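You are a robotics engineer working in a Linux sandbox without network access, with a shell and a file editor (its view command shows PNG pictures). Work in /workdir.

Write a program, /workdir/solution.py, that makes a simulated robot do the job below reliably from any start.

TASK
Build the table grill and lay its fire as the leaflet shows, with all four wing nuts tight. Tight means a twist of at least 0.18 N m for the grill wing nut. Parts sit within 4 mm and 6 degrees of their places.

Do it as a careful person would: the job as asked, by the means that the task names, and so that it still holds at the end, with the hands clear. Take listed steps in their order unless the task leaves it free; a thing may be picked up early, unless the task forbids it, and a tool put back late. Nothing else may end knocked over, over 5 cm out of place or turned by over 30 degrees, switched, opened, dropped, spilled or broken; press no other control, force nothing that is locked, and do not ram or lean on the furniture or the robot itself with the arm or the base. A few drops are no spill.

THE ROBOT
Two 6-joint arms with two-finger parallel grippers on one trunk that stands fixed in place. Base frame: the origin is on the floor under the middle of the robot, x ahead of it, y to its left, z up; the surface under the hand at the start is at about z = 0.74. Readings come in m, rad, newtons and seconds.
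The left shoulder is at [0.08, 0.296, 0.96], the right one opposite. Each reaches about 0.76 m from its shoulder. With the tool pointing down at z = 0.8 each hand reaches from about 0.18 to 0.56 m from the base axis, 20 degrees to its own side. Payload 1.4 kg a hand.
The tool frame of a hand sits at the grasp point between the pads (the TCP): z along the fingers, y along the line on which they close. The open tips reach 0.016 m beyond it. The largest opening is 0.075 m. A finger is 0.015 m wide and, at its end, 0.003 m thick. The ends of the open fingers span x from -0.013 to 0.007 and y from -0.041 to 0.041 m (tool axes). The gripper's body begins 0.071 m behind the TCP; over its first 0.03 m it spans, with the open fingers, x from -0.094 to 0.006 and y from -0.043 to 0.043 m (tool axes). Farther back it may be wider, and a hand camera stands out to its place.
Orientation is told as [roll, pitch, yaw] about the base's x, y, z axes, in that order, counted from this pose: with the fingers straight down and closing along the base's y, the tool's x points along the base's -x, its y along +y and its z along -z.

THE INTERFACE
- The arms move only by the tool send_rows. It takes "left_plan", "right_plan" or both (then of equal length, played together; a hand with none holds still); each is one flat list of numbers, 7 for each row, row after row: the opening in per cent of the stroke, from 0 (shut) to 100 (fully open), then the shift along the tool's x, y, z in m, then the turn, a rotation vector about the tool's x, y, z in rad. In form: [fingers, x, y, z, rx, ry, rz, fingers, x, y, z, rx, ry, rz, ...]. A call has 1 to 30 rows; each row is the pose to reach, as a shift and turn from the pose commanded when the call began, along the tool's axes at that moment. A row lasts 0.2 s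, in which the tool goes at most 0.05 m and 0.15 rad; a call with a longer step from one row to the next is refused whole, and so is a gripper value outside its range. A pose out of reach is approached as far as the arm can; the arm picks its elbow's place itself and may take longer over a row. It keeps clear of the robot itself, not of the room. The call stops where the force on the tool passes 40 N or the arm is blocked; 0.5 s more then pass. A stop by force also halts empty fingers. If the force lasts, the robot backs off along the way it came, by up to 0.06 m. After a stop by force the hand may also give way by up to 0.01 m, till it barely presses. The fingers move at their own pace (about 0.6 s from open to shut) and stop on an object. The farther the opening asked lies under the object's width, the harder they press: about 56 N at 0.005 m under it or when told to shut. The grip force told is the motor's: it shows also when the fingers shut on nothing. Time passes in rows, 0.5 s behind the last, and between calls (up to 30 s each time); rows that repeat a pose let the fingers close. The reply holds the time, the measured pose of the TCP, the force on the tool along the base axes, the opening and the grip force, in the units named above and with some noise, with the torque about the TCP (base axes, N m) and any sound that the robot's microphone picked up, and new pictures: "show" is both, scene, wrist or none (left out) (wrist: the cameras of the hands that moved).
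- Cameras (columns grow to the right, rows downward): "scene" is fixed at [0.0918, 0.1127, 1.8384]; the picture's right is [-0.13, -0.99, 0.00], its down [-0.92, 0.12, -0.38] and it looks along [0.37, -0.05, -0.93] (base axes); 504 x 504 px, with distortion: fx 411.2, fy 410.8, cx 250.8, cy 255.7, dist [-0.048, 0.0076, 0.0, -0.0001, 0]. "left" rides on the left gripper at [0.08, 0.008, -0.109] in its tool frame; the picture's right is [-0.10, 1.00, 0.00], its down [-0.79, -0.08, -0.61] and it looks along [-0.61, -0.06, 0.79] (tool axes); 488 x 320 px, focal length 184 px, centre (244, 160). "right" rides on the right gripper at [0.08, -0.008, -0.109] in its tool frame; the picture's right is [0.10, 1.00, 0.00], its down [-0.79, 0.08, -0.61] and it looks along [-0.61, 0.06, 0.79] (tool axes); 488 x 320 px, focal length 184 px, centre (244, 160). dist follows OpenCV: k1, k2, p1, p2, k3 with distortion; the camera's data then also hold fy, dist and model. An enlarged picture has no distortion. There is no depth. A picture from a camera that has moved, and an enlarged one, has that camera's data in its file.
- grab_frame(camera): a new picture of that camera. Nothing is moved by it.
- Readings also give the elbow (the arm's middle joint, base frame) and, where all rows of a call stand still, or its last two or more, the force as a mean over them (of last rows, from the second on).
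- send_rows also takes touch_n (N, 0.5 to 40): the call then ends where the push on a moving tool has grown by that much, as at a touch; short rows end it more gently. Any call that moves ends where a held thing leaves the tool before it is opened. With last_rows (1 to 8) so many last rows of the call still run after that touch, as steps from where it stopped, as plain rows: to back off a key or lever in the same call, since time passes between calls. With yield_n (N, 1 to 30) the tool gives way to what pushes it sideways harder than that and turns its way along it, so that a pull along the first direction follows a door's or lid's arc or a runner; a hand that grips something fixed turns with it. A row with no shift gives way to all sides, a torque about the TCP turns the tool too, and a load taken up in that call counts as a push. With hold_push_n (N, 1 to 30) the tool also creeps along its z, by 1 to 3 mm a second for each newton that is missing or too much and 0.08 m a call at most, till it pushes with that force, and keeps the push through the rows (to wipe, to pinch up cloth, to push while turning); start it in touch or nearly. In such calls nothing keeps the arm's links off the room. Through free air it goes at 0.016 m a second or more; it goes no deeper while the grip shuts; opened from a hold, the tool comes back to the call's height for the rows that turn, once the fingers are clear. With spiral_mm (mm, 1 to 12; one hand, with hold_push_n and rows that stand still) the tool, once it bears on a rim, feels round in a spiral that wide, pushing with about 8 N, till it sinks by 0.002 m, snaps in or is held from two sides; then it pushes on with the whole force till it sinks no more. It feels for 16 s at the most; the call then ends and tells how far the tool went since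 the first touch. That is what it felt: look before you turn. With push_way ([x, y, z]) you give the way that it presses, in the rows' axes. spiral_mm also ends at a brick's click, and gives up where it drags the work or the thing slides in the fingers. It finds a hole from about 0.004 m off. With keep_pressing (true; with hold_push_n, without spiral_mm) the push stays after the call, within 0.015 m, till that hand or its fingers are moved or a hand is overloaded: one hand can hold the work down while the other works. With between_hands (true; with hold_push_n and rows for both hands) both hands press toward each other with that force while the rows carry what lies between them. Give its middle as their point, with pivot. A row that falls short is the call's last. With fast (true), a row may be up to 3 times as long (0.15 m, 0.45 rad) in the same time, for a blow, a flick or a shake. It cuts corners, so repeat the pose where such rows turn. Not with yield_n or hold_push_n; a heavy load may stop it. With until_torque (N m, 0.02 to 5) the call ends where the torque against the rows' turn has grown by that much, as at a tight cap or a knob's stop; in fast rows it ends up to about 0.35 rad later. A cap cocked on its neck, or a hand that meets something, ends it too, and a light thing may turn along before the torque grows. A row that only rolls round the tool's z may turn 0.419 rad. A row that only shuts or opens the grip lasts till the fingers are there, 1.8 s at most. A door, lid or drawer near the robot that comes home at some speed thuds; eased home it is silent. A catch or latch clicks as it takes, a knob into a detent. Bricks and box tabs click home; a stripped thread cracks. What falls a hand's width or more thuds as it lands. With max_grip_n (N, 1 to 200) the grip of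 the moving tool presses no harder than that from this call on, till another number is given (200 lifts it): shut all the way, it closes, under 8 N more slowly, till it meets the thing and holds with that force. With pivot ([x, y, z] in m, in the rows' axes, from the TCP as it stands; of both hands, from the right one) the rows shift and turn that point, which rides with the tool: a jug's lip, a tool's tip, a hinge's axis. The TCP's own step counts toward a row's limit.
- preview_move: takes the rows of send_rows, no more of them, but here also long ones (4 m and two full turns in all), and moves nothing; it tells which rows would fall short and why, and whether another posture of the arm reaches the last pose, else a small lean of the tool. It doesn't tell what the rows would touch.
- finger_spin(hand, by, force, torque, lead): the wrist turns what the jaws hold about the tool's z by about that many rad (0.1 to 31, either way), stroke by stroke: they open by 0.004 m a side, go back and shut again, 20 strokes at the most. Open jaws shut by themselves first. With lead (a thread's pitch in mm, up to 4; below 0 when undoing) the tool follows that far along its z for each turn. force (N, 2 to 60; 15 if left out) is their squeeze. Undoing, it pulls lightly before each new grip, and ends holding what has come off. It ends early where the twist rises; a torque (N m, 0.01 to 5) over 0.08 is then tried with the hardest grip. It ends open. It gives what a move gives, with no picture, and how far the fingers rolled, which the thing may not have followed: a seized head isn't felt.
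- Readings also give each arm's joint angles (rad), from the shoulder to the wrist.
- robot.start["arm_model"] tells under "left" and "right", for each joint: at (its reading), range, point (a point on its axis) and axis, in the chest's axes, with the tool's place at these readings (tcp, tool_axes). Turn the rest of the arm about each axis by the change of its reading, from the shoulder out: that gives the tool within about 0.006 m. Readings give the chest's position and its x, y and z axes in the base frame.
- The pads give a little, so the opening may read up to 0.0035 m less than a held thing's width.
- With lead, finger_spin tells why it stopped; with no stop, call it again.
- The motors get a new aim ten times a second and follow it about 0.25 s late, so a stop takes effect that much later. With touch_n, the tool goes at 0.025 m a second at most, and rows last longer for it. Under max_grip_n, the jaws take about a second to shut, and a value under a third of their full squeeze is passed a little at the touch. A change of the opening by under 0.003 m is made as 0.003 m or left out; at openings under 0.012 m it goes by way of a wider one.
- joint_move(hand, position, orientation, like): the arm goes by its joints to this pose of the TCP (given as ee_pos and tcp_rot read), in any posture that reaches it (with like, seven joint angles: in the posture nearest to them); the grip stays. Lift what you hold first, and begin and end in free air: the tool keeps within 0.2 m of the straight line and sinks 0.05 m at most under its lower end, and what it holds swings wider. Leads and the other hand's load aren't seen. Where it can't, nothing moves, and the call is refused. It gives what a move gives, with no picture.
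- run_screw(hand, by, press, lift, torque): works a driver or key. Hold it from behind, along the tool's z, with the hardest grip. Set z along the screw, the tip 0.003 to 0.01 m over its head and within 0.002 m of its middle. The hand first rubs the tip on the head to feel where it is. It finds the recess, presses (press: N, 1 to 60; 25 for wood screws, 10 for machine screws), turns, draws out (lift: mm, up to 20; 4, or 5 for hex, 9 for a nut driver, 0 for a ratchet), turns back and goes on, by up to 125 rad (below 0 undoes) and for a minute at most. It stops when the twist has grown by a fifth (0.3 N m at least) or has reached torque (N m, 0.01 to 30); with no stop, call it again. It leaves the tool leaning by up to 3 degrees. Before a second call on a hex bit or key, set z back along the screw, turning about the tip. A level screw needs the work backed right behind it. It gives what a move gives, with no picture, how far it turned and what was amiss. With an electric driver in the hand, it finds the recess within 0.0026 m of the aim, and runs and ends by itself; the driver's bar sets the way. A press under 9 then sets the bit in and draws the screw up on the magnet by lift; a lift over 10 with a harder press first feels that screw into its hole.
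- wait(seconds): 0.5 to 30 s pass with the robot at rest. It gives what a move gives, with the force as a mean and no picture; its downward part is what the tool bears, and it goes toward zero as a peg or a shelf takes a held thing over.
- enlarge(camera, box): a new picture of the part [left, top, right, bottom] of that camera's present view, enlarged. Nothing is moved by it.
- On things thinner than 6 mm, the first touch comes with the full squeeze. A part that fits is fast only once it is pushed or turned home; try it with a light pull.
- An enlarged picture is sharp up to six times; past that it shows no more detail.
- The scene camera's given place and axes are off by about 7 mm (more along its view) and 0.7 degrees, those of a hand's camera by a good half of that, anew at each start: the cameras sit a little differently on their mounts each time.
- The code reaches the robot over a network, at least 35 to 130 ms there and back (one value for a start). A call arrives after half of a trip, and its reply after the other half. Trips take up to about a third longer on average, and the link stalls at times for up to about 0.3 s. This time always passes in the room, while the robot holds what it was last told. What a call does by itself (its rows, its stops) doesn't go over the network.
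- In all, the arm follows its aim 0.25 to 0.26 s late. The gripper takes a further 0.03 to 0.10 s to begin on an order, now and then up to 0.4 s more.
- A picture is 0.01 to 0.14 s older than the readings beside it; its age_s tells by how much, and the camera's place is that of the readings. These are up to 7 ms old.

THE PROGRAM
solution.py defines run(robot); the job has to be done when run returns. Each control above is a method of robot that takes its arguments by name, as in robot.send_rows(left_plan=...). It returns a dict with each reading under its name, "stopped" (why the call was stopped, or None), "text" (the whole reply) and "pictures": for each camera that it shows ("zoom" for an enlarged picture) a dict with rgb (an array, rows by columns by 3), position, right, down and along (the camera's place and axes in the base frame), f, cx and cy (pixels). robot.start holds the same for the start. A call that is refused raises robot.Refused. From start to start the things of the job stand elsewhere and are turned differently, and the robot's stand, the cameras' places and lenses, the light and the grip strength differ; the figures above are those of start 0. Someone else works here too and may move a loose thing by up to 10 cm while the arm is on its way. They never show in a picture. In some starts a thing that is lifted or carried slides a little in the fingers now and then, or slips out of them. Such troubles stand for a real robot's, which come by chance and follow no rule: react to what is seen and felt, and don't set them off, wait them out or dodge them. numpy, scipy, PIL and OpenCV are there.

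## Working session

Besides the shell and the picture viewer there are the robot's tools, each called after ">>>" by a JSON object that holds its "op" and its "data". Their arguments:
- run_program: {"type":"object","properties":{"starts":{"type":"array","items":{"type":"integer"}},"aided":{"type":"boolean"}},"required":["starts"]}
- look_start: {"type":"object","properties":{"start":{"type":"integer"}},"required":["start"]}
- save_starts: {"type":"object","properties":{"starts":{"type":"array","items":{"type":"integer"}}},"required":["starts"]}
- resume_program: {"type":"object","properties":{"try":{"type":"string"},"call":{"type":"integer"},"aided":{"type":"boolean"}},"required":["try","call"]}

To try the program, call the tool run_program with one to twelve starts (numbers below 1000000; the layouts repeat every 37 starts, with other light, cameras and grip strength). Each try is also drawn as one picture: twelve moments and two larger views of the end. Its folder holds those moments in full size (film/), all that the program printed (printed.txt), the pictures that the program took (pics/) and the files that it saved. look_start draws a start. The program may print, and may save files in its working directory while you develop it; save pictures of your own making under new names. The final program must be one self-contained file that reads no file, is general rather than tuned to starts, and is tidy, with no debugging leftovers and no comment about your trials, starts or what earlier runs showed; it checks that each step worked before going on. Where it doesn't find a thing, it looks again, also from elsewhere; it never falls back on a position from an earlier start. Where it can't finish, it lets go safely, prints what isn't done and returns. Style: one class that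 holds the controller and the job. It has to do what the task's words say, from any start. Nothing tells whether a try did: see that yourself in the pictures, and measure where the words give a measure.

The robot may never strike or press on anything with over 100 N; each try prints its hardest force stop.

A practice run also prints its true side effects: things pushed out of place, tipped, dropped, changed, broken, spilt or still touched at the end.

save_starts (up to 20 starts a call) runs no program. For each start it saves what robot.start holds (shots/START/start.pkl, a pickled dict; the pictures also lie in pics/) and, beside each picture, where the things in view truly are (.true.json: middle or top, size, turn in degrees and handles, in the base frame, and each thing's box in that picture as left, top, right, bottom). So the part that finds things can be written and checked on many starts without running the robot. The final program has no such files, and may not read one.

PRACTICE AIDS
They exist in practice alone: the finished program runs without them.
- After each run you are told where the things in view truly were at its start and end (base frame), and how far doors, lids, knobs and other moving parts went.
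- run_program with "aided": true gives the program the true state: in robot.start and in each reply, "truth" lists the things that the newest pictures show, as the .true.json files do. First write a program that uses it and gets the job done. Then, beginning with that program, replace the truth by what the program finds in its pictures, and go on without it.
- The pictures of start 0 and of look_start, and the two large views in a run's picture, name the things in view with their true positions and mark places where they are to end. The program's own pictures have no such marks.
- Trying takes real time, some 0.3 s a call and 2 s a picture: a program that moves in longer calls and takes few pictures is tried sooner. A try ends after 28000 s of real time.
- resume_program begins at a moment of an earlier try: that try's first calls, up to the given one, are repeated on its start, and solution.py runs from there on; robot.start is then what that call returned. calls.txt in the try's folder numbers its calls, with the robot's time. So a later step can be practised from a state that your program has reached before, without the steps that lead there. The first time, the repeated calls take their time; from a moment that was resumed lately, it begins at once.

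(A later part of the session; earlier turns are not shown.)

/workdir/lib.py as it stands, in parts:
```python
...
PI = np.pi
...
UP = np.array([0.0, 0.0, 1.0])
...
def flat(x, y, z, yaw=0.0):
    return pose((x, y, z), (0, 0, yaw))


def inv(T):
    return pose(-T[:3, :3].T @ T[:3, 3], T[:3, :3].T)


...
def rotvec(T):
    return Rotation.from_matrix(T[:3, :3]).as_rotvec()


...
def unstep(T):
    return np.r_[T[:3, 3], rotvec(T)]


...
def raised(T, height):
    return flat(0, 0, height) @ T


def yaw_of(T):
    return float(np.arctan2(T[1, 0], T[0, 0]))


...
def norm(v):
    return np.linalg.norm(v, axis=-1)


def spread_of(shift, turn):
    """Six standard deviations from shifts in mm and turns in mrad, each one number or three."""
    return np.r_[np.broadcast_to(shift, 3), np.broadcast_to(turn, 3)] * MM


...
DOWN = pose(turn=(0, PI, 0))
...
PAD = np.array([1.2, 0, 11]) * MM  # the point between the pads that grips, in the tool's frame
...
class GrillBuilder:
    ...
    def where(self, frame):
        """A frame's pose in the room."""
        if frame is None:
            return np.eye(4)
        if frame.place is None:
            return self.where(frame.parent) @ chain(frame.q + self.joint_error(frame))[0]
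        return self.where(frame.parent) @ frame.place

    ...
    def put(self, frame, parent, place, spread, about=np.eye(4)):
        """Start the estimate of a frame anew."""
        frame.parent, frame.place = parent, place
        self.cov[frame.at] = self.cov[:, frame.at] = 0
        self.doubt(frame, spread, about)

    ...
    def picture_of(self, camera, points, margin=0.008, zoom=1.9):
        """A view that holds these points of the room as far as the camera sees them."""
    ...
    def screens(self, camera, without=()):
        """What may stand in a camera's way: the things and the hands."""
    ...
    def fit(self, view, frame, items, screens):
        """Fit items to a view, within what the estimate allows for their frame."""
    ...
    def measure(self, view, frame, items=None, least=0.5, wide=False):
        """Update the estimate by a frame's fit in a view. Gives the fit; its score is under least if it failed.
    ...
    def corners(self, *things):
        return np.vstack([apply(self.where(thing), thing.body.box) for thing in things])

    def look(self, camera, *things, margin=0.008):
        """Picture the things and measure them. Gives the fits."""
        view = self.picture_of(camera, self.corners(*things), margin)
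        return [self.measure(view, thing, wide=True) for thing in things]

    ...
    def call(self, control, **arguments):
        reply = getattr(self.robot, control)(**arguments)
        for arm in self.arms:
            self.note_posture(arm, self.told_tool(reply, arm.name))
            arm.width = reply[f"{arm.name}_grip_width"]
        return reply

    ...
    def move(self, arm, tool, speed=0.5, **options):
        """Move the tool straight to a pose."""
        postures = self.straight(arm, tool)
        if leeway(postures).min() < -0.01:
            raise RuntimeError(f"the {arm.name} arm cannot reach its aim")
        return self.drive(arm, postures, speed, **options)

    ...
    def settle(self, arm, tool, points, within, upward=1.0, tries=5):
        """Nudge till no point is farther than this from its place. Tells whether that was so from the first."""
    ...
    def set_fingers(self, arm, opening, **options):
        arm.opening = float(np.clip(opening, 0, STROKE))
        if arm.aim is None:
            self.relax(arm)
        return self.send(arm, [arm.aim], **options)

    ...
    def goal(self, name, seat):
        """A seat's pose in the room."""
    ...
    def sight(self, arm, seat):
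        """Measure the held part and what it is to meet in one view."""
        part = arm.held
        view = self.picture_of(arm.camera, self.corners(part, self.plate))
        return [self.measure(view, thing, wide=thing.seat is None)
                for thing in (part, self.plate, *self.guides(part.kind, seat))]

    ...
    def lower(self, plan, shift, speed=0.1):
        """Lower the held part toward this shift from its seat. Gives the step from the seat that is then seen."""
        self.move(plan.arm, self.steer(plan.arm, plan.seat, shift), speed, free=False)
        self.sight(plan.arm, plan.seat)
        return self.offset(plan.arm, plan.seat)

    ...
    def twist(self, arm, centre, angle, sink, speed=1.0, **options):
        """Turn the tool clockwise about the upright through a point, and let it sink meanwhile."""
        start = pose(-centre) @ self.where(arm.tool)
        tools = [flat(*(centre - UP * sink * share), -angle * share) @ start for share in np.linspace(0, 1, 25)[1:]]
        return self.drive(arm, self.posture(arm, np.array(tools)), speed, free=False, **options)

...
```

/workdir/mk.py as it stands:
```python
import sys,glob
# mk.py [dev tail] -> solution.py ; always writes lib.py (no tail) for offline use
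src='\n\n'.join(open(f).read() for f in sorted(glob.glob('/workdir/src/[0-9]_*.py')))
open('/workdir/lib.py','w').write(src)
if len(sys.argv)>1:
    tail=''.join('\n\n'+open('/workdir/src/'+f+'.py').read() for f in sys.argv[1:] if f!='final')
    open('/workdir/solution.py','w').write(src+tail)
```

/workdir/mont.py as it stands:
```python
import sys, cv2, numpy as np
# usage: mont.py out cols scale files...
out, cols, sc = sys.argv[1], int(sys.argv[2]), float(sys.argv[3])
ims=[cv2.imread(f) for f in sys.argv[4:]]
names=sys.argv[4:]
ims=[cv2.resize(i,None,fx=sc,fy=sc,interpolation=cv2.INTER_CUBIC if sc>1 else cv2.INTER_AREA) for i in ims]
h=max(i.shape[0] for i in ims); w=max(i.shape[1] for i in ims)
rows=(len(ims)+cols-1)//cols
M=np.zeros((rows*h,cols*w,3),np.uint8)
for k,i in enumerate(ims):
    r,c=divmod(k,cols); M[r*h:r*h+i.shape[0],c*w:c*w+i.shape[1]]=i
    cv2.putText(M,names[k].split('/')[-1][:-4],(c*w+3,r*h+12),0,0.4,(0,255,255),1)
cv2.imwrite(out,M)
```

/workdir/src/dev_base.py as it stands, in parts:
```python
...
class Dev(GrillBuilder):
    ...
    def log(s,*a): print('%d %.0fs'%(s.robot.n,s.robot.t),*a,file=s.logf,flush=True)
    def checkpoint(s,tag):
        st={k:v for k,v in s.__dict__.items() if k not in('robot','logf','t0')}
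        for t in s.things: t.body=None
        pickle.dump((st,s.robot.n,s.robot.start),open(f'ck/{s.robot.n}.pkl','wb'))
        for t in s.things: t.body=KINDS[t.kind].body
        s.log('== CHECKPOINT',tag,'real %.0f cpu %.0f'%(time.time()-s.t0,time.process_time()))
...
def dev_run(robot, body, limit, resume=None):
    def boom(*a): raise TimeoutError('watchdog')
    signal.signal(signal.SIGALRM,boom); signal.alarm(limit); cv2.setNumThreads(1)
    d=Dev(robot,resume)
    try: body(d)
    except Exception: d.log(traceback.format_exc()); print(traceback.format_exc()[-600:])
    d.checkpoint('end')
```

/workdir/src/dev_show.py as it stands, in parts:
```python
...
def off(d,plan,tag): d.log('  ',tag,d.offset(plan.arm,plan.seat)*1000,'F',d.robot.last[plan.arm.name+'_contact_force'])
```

```bash
cd /workdir; grep -v "see [pl]" runs/016_start1/log.txt | cut -c1-150 | sed 's/  */ /g'; F=$(ls runs/016_start1/o/*); echo $F | sed 's/runs.016_start1.o.//g'; python3 mont.py v/m.png 3 0.8 $(echo "$F" | sed -n '3p;4p') $(echo "$F" | tail -6 | sed -n '1p;3p;5p;6p')
```

```text
486 0s PLAN nut 23 left cost 1.0 seat [100. 55. 85.] pad [0. 0. 8.] tilt -0 yaws 25 87 24 36
488 380s see nut 23 0.81 116 [ -0.1 1.4 0.2 0.7 -0.4 -11.6] m0.8
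490 382s see nut 23 0.76 173 [ -0.4 -1.7 0.5 -3. 0.3 -10.2] m1.7
492 383s see nut 23 0.78 175 [-0.2 -0.6 0.8 -1.8 -0.6 -3.6] m0.8
495 386s see nut 23 0.81 130 [ 1. 0. 0.3 0.1 -8.2 5.9] m0.8
495 386s width 0.0146 place [-0.6 0. -0.3 -0.1 -8.2 -5.5]
500 389s see nut 23 0.81 87 [ 0.1 -0.1 -0.1 -1.6 -1.4 1.1] m0.3
500 389s high [-0.3 1. 31.9 -4.9 -5.6 -1.5] F [1.5, 0.6, -1.8]
505 391s see nut 23 0.80 76 [ 0.1 0. -0.1 -0.3 -0.8 -0.5] m0.2
512 394s see nut 23 0.83 87 [ 0.1 -0. -0.2 -0.7 -0. 2.5] m0.4
512 394s low [ 0.3 -0.1 15.3 -3.4 -4.4 1.2] F [-2.1, 1.4, 0.7]
512 394s == CHECKPOINT hover nut real 42 cpu 7
517 396s see nut 23 0.76 76 [ 0.1 0. -0. -0.5 -0. -0.7] m0.2
517 396s pushed [0.5 0.7 6. 4.1 3.1 2.1] F [-0.1, 1.1, 6.3]
522 399s see nut 23 0.76 76 [-0. -0. -0. 0.4 0.5 0.6] m0.2
522 399s turned [ 0.6 0.3 6.1 5.2 10.1 -784.2] F [-6.2, 1.6, 1.8]
522 399s None [-0.05, -0.04, 0.04]
524 402s see nut 23 0.81 82 [ 0.1 0. -0. -0.2 0.3 -0.1] m0.2
524 402s turned [ 0.2 0.1 6.5 10.4 12.8 -1571.9] F [-4.3, 0.5, 0.4]
524 402s None [0.0, 0.05, 0.11]
527 406s see nut 23 0.78 76 [ 0.1 0.1 -0.1 -0.7 0.2 -0.4] m0.3
527 406s turned [ -0.2 -0. 6.1 15.6 9.7 -2357.1] F [-2.0, 1.1, -0.2]
527 406s None [-0.02, -0.01, 0.13]
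530 409s see nut 23 0.79 76 [-0. 0. -0.1 0. -0.6 0.8] m0.2
530 409s turned [ -0.7 0.3 5.8 28.6 -1.3 -3141. ] F [4.4, -1.5, -0.7]
530 409s None [0.07, 0.06, 0.04]
530 409s == CHECKPOINT turned real 95 cpu 9
533 412s see nut 23 0.82 94 [-0.4 1.1 -0.3 -9.5 -3.5 3.5] m1.2
533 412s free [ 1.1 0.1 5.6 -5.4 -12.6 -3137.5]
533 412s == CHECKPOINT end real 101 cpu 9
0488.jpg 0490.jpg 0492.jpg 0495.jpg 0500.jpg 0505.jpg 0512.jpg 0517.jpg 0522.jpg 0524.jpg 0527.jpg 0530.jpg 0533.jpg
```

View /workdir/v/m.png

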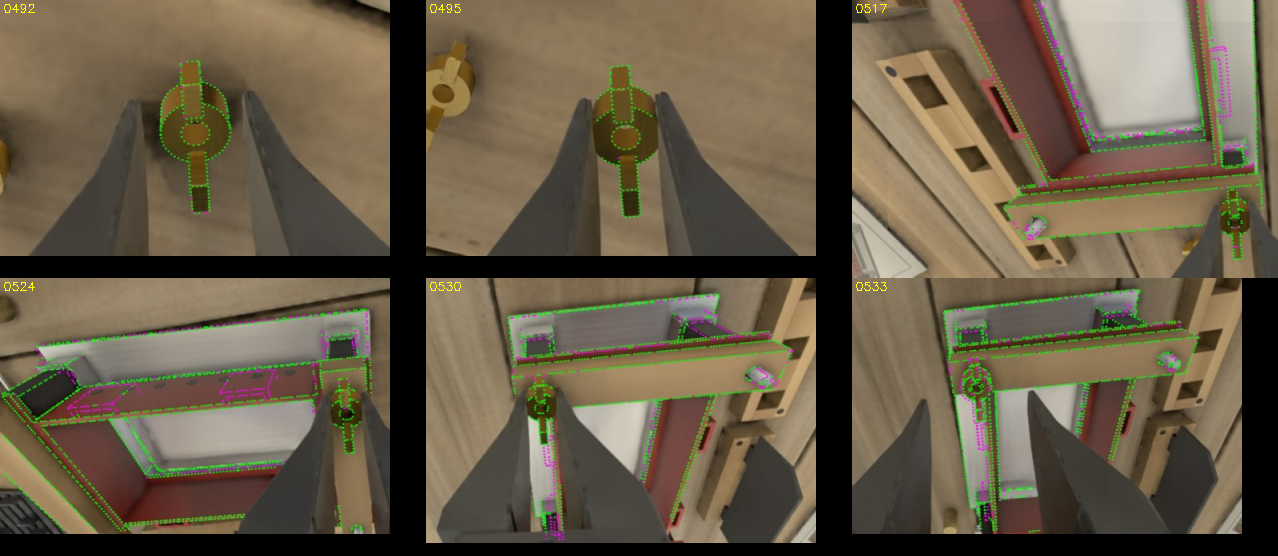

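```bash
cd /workdir; cat > src/dev_x3.py <<'E'
def body(d):
    arm=d.arms[0]; part=arm.held; h=arm.name
    seats=min(d.seats('nut'),key=lambda s:norm((d.goal('nut',s[0])-d.where(part))[:3,3]))
    seat=min(seats,key=lambda s:norm(rotvec(inv(d.goal('nut',s))@d.where(part)))); plan=Bag(arm=arm,part=part,seat=seat)
    d.lower(plan,UP*.002); off(d,plan,'pushed')
    W=d.where(part); arm.held=None; d.put(part,d.plate,inv(d.where(d.plate))@W,spread_of(1,(30,30,60)))
    for k in range(3):
        t=d.robot.t; r=d.call('finger_spin',hand=h,by=12.56,lead=1,torque=.25); arm.aim=None
        d.log('%.0f s'%(d.robot.t-t),r['stopped'],[l for l in r['text'].split('\n') if not l.startswith(('left_','right_','chest','time'))])
        v=d.picture_of(arm.camera,d.corners(part,d.plate)); d.measure(v,d.plate)
        fits=[]
        for a in np.arange(8)*PI/8:
            d.put(part,d.plate,raised(seat,.004)@flat(0,0,0,a),spread_of((1,1,2),(20,20,150)))
            fits.append((d.fit(v,part,[(part.body,np.eye(4))],d.screens(arm.camera,[part])).score,a))
        d.put(part,d.plate,raised(seat,.004)@flat(0,0,0,max(fits)[1]),spread_of((1,1,2),(20,20,150)))
        d.measure(v,part); d.log('nut',unstep(inv(seat)@part.place)*1000, 'tool',unstep(inv(d.goal('nut',seat))@d.where(arm.tool)@DOWN)*1000)
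def run(robot): dev_run(robot,body,600,resume='/workdir/runs/016_start1/ck/512.pkl')
E
python3 mk.py dev_base dev_show dev_x3
```

```text
(no output)
```

>>> {"op": "resume_program", "data": {"try": "016_start1", "call": 512}}

```text
start 1: the program ran to its end; ended at 530 s after 20 calls; force stops 0; side effects: tb nut0 is still touched; picture: runs/017_start1/film.png
truly, at the start (base frame, m): grill foot plate middle [0.4, 0.121, 0.752], turned -93.0 degrees; ash pan middle [0.297, 0.546, 0.748], turned -108.0 degrees; grill leg middle [0.535, 0.281, 0.789], turned -90.0 degrees; grill leg middle [0.535, 0.237, 0.789], turned -90.0 degrees; grill leg middle [0.535, 0.193, 0.789], turned -90.0 degrees; grill leg middle [0.535, 0.149, 0.789], turned -90.0 degrees; fire bowl middle [0.529, 0.493, 0.762], turned 64.0 degrees; grill handle middle [0.273, 0.197, 0.747], turned -15.0 degrees; grill handle middle [0.237, 0.009, 0.747], turned -13.0 degrees; charcoal grate middle [0.524, -0.173, 0.747], turned 168.0 degrees; charcoal log middle [0.21, -0.299, 0.754], turned 27.0 degrees; charcoal log middle [0.293, -0.278, 0.754], turned 97.0 degrees; charcoal log middle [0.61, -0.303, 0.754], turned -61.0 degrees; wood-wool firelighter middle [0.267, -0.126, 0.755], turned -56.0 degrees; wood-wool firelighter middle [0.291, -0.003, 0.755], turned -77.0 degrees; cooking rack middle [0.356, -0.12, 0.759], turned -98.0 degrees
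truly, at the end (base frame, m): grill foot plate middle [0.4, 0.121, 0.752], turned -93.0 degrees; ash pan middle [0.4, 0.121, 0.754], turned 87.0 degrees; grill leg middle [0.449, 0.018, 0.791], turned -94.0 degrees; grill leg middle [0.351, 0.225, 0.791], turned -5.0 degrees; grill leg middle [0.461, 0.218, 0.791], turned -3.0 degrees; grill leg middle [0.339, 0.024, 0.791], turned 177.0 degrees; fire bowl middle [0.401, 0.121, 0.789], turned -93.0 degrees; grill handle middle [0.407, 0.221, 0.818], turned -94.0 degrees; grill handle middle [0.395, 0.021, 0.818], turned 87.0 degrees; charcoal grate middle [0.524, -0.173, 0.747], turned 168.0 degrees; charcoal log middle [0.21, -0.299, 0.754], turned 27.0 degrees; charcoal log middle [0.293, -0.278, 0.754], turned 97.0 degrees; charcoal log middle [0.61, -0.303, 0.754], turned -61.0 degrees; wood-wool firelighter middle [0.267, -0.126, 0.755], turned -56.0 degrees; wood-wool firelighter middle [0.291, -0.003, 0.755], turned -77.0 degrees; cooking rack middle [0.356, -0.12, 0.759], turned -98.0 degrees
```

```bash
cd /workdir; R=$(ls -d runs/*_start1 | tail -1); grep -v "see [pl]" $R/log.txt | cut -c1-400 | sed 's/  */ /g'; python3 mont.py v/m.png 4 0.7 $R/o/*.jpg
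```

```text
517 395s see nut 23 0.76 87 [ 0.1 0. -0.1 -0.6 0.4 0.2] m0.2
517 395s pushed [0.5 0.7 5.8 3.2 2.6 3.5] F [-1.0, 0.6, 5.9]
518 433s 38 s the grip shut on nothing ['fingers rolled: 3.491', 'strokes: 2', 'stopped: the grip shut on nothing']
522 433s see nut 23 0.74 123 [-0.4 -0.1 0.8 1.2 -9.9 2.7] m0.7
522 433s nut [ 1.2 -0.8 4.5 27.6 -9.1 2159.7] tool [ -12.3 17. 13.1 117.7 -73.3 2292.4]
523 504s 71 s the grip shut on nothing ['fingers rolled: 0.017', 'strokes: 1', 'stopped: the grip shut on nothing']
527 504s see nut 23 0.74 129 [ -0.4 -0.1 0.7 -4.2 -14.9 0.9] m0.9
527 504s nut [ 0.7 -0.6 5.1 19. -23.8 2159.3] tool [ -13.7 18.7 4.5 100.2 -76.5 2281.6]
528 530s 26 s the grip shut on nothing ['fingers rolled: 0.017', 'strokes: 1', 'stopped: the grip shut on nothing']
532 530s see nut 23 0.73 147 [ 0.1 -0.1 0.1 0.5 -4.5 -5.1] m0.3
532 530s nut [ 0.8 1.3 5.7 11.5 -2. 2116.3] tool [ -14.4 23.4 0.2 88.4 -98.4 2266.6]
532 530s == CHECKPOINT end real 278 cpu 3
```

```bash
cd /workdir
cat > src/dev_x3.py <<'E'
def body(d):
    arm=d.arms[0]; part=arm.held; h=arm.name
    seats=min(d.seats('nut'),key=lambda s:norm((d.goal('nut',s[0])-d.where(part))[:3,3]))
    seat=min(seats,key=lambda s:norm(rotvec(inv(d.goal('nut',s))@d.where(part)))); plan=Bag(arm=arm,part=part,seat=seat)
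    d.lower(plan,UP*.002); off(d,plan,'pushed'); grip=inv(part.place)
    for k in range(16):
        c=d.goal('nut',seat)[:3,3]
        r=d.twist(arm,c,PI,.002,speed=1,until_torque=.25); d.sight(arm,seat); off(d,plan,'turned'); d.log(r,d.robot.last[h+'_ft_torque'])
        if r: break
        W=d.where(part); d.set_fingers(arm,.046); arm.held=None
        d.put(part,d.plate,inv(d.where(d.plate))@W,spread_of(.7,(20,20,60)))
        d.twist(arm,c,-PI,0,speed=2.8,fast=True)
        d.look(arm.camera,d.plate,part); d.log('free',unstep(inv(seat)@part.place)*1000)
        part.place=part.place@flat(0,0,0,PI)
        goal=flat(*d.where(part)[:3,3],yaw_of(d.where(part)))@grip
        d.log('regrip miss',unstep(inv(goal)@d.where(arm.tool))*1000)
        d.move(arm,goal,.3); d.settle(arm,goal,[PAD],.0015,tries=2)
        d.set_fingers(arm,0); arm.held=part; d.put(part,arm.tool,inv(grip),spread_of(1.2,(40,40,60)))
    d.checkpoint('tight')
    for k in range(3):
        d.call('wait',seconds=.5); d.log('T',np.array(d.robot.last[h+'_ft_torque'])*100,'q',arm.joints.q*1000); d.sight(arm,seat); off(d,plan,'more')
        r=d.twist(arm,c,.15,0,speed=.3)
def run(robot): dev_run(robot,body,900,resume='/workdir/runs/016_start1/ck/512.pkl')
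E
python3 mk.py dev_base dev_show dev_x3
```

```text
(no output)
```

>>> {"op": "resume_program", "data": {"try": "016_start1", "call": 512}}

```text
start 1: the program ran to its end; ended at 611 s after 180 calls; force stops 0; side effects: tb nut0 is still touched; picture: runs/018_start1/film.png
truly, at the start (base frame, m): grill foot plate middle [0.4, 0.121, 0.752], turned -93.0 degrees; ash pan middle [0.297, 0.546, 0.748], turned -108.0 degrees; grill leg middle [0.535, 0.281, 0.789], turned -90.0 degrees; grill leg middle [0.535, 0.237, 0.789], turned -90.0 degrees; grill leg middle [0.535, 0.193, 0.789], turned -90.0 degrees; grill leg middle [0.535, 0.149, 0.789], turned -90.0 degrees; fire bowl middle [0.529, 0.493, 0.762], turned 64.0 degrees; grill handle middle [0.273, 0.197, 0.747], turned -15.0 degrees; grill handle middle [0.237, 0.009, 0.747], turned -13.0 degrees; charcoal grate middle [0.524, -0.173, 0.747], turned 168.0 degrees; charcoal log middle [0.21, -0.299, 0.754], turned 27.0 degrees; charcoal log middle [0.293, -0.278, 0.754], turned 97.0 degrees; charcoal log middle [0.61, -0.303, 0.754], turned -61.0 degrees; wood-wool firelighter middle [0.267, -0.126, 0.755], turned -56.0 degrees; wood-wool firelighter middle [0.291, -0.003, 0.755], turned -77.0 degrees; cooking rack middle [0.356, -0.12, 0.759], turned -98.0 degrees
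truly, at the end (base frame, m): grill foot plate middle [0.4, 0.121, 0.752], turned -93.0 degrees; ash pan middle [0.4, 0.121, 0.754], turned 87.0 degrees; grill leg middle [0.351, 0.224, 0.791], turned -6.0 degrees; grill leg middle [0.46, 0.218, 0.791], turned -3.0 degrees; fire bowl middle [0.399, 0.12, 0.789], turned -94.0 degrees; grill handle middle [0.405, 0.22, 0.818], turned -94.0 degrees; grill handle middle [0.393, 0.021, 0.818], turned 86.0 degrees; charcoal grate middle [0.524, -0.173, 0.747], turned 168.0 degrees; charcoal log middle [0.21, -0.299, 0.754], turned 27.0 degrees; charcoal log middle [0.293, -0.278, 0.754], turned 97.0 degrees; charcoal log middle [0.61, -0.303, 0.754], turned -61.0 degrees; wood-wool firelighter middle [0.267, -0.126, 0.755], turned -56.0 degrees; wood-wool firelighter middle [0.291, -0.003, 0.755], turned -77.0 degrees; cooking rack middle [0.356, -0.12, 0.759], turned -98.0 degrees; wind shield middle [0.534, 0.045, 0.783], turned -90.0 degrees; grill wing nut middle [0.351, 0.224, 0.834], turned 57.0 degrees
```

```bash
cd /workdir; R=$(ls -d runs/*_start1 | tail -1); grep -v "see [pln]" $R/log.txt | cut -c1-200 | sed 's/  */ /g' | head -70
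```

```text
517 395s pushed [0.2 0.8 5.8 4.2 1.6 2.2] F [0.0, 1.1, 5.2]
521 403s turned [ -0.1 0.3 5.3 7. -1.5 -3135.4] F [3.8, -1.3, -0.2]
521 403s None [0.02, 0.09, 0.08]
528 408s free [ 0.9 0.5 5.4 -4.5 -5.9 -3126.6]
528 408s regrip miss [ 1.7 -1. -1.7 -2.1 0.4 21.6]
533 420s turned [ -0.1 0.7 4.9 9. -0.4 -3122.5] F [4.0, -2.7, 0.1]
533 420s None [0.02, 0.07, 0.11]
540 425s free [ 1.2 0.6 4.9 1.8 -11.8 -3124.2]
540 425s regrip miss [ 1.6 -0.5 -1.8 -6.4 -1.3 -0.6]
545 438s turned [ -0.1 1.1 5. 7.3 -0.2 -3106.5] F [6.9, -2.0, -0.3]
545 438s None [0.0, 0.11, 0.09]
552 443s free [ 1.2 0.6 4.8 3.9 -7.9 -3107.8]
552 443s regrip miss [ 3. -0.2 -2. -0.8 4.4 14.6]
557 452s turned [ -0.1 0.8 4.1 -1. -12.2 -3077.9] F [4.7, -1.8, 2.0]
557 452s None [-0.1, 0.04, 0.11]
564 457s free [ 1.2 0.6 4. -5.1 -4.2 -3090. ]
564 457s regrip miss [ 1.4 -1.3 -1.7 -2.9 -2.2 10.4]
569 469s turned [ -0.2 1.5 4.4 -10.3 20. -3072.4] F [3.6, -1.0, -0.1]
569 469s None [0.0, -0.07, 0.09]
576 473s free [ 1.4 0.7 4. 22.7 5.1 -3075.1]
576 473s regrip miss [ 3. -0.8 -2.4 6.7 5. 9.1]
582 487s turned [ 0.1 1.2 3.5 -4.5 21.7 -3041. ] F [3.9, -0.3, 0.8]
582 487s None [-0.07, -0.02, 0.07]
589 491s free [ 1.4 0.5 3.2 22.1 -1.9 -3048.7]
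589 491s regrip miss [ 3.1 0.3 -2.5 10. 0.9 46. ]
595 503s turned [ -0.6 1. 3.7 -10. -1.1 -3023.6] F [3.9, -0.8, 0.9]
595 503s None [-0.01, 0.11, 0.09]
602 507s free [ 0.9 0.6 3.3 7.5 9.9 -3018. ]
602 507s regrip miss [ 2. 0.9 -2.7 9.2 1.4 26.6]
608 521s turned [ -0.3 1.7 3.8 5.2 2.5 -2992.9] F [3.7, -2.3, -0.1]
608 521s None [0.03, 0.08, 0.07]
615 526s free [ 1.2 0.2 3.2 8.5 -2.1 -2996.9]
615 526s regrip miss [ 1.6 -1.6 -4.2 10.1 -9.3 66.1]
620 538s turned [ 0.1 1.4 2.7 9.6 23.1 -2974.2] F [5.4, -2.6, -0.2]
620 538s None [0.0, 0.13, 0.12]
627 543s free [ 1.1 -0.1 2.2 30.6 -5.9 -2971.7]
627 543s regrip miss [ 3. 0. -3.3 4.2 3.7 25.9]
632 553s turned [ 0.6 0.3 1. 15.9 0.9 -2960.4] F [4.2, -1.4, -0.1]
632 553s None [0.0, 0.08, 0.06]
639 558s free [ 0.9 -0.2 1. 3.8 -16.9 -2968.1]
639 558s regrip miss [ 1.8 -0.2 -2.3 -3. -3.7 -12.7]
646 571s turned [ 0.7 0.6 0.8 14.6 14. -2940.3] F [5.1, -1.9, -0.1]
646 571s None [0.0, 0.07, 0.08]
653 576s free [ 1. -0.4 0.7 16.2 -11.8 -2941.5]
653 576s regrip miss [ 2.3 1.6 -3. 0.7 -4.2 -3.6]
658 588s turned [ 0.2 0.9 0.5 -3.5 27.4 -2924.6] F [-0.1, 1.5, -1.1]
658 588s None [-0.1, -0.14, 0.13]
665 593s free [ 1.2 0. 0.3 29.4 4.4 -2919.5]
665 593s regrip miss [ 3.1 -0.5 -3.4 -1.6 3.3 21.1]
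669 599s STOP stopped in row 8 (left hand): the torque grew by the amount asked; the commanded pose is now the measured one
673 599s turned [ 1.3 1.6 0.4 28.2 -9.7 -574.5] F [3.1, 1.1, 0.6]
673 599s stopped in row 8 (left hand): the torque grew by the amount asked; the commanded pose is now the measured one [-0.12, -0.03, -0.17]
673 599s == CHECKPOINT tight real 556 cpu 9
674 601s T [ 13. 11. -10.] q [-142. 308. 466.1 -786.2 40.8 1118.9]
678 601s more [ 1.4 1.6 0.5 26.9 -9. -573.4] F [2.4, 0.2, 0.4]
681 605s T [15. 4. 33.] q [-150.2 322.8 446.2 -780.2 36.7 1010.1]
685 605s more [ 1.6 1.5 0.6 19.6 -7.3 -679.2] F [-3.7, 0.6, -0.5]
687 608s T [ 0. -4. 39.] q [-158.9 341.9 420.3 -765.1 36.8 918.1]
691 608s more [ 1.6 1.3 0.9 16.1 -0.5 -778.5] F [-2.9, 0.7, -0.5]
692 611s == CHECKPOINT end real 599 cpu 10
```

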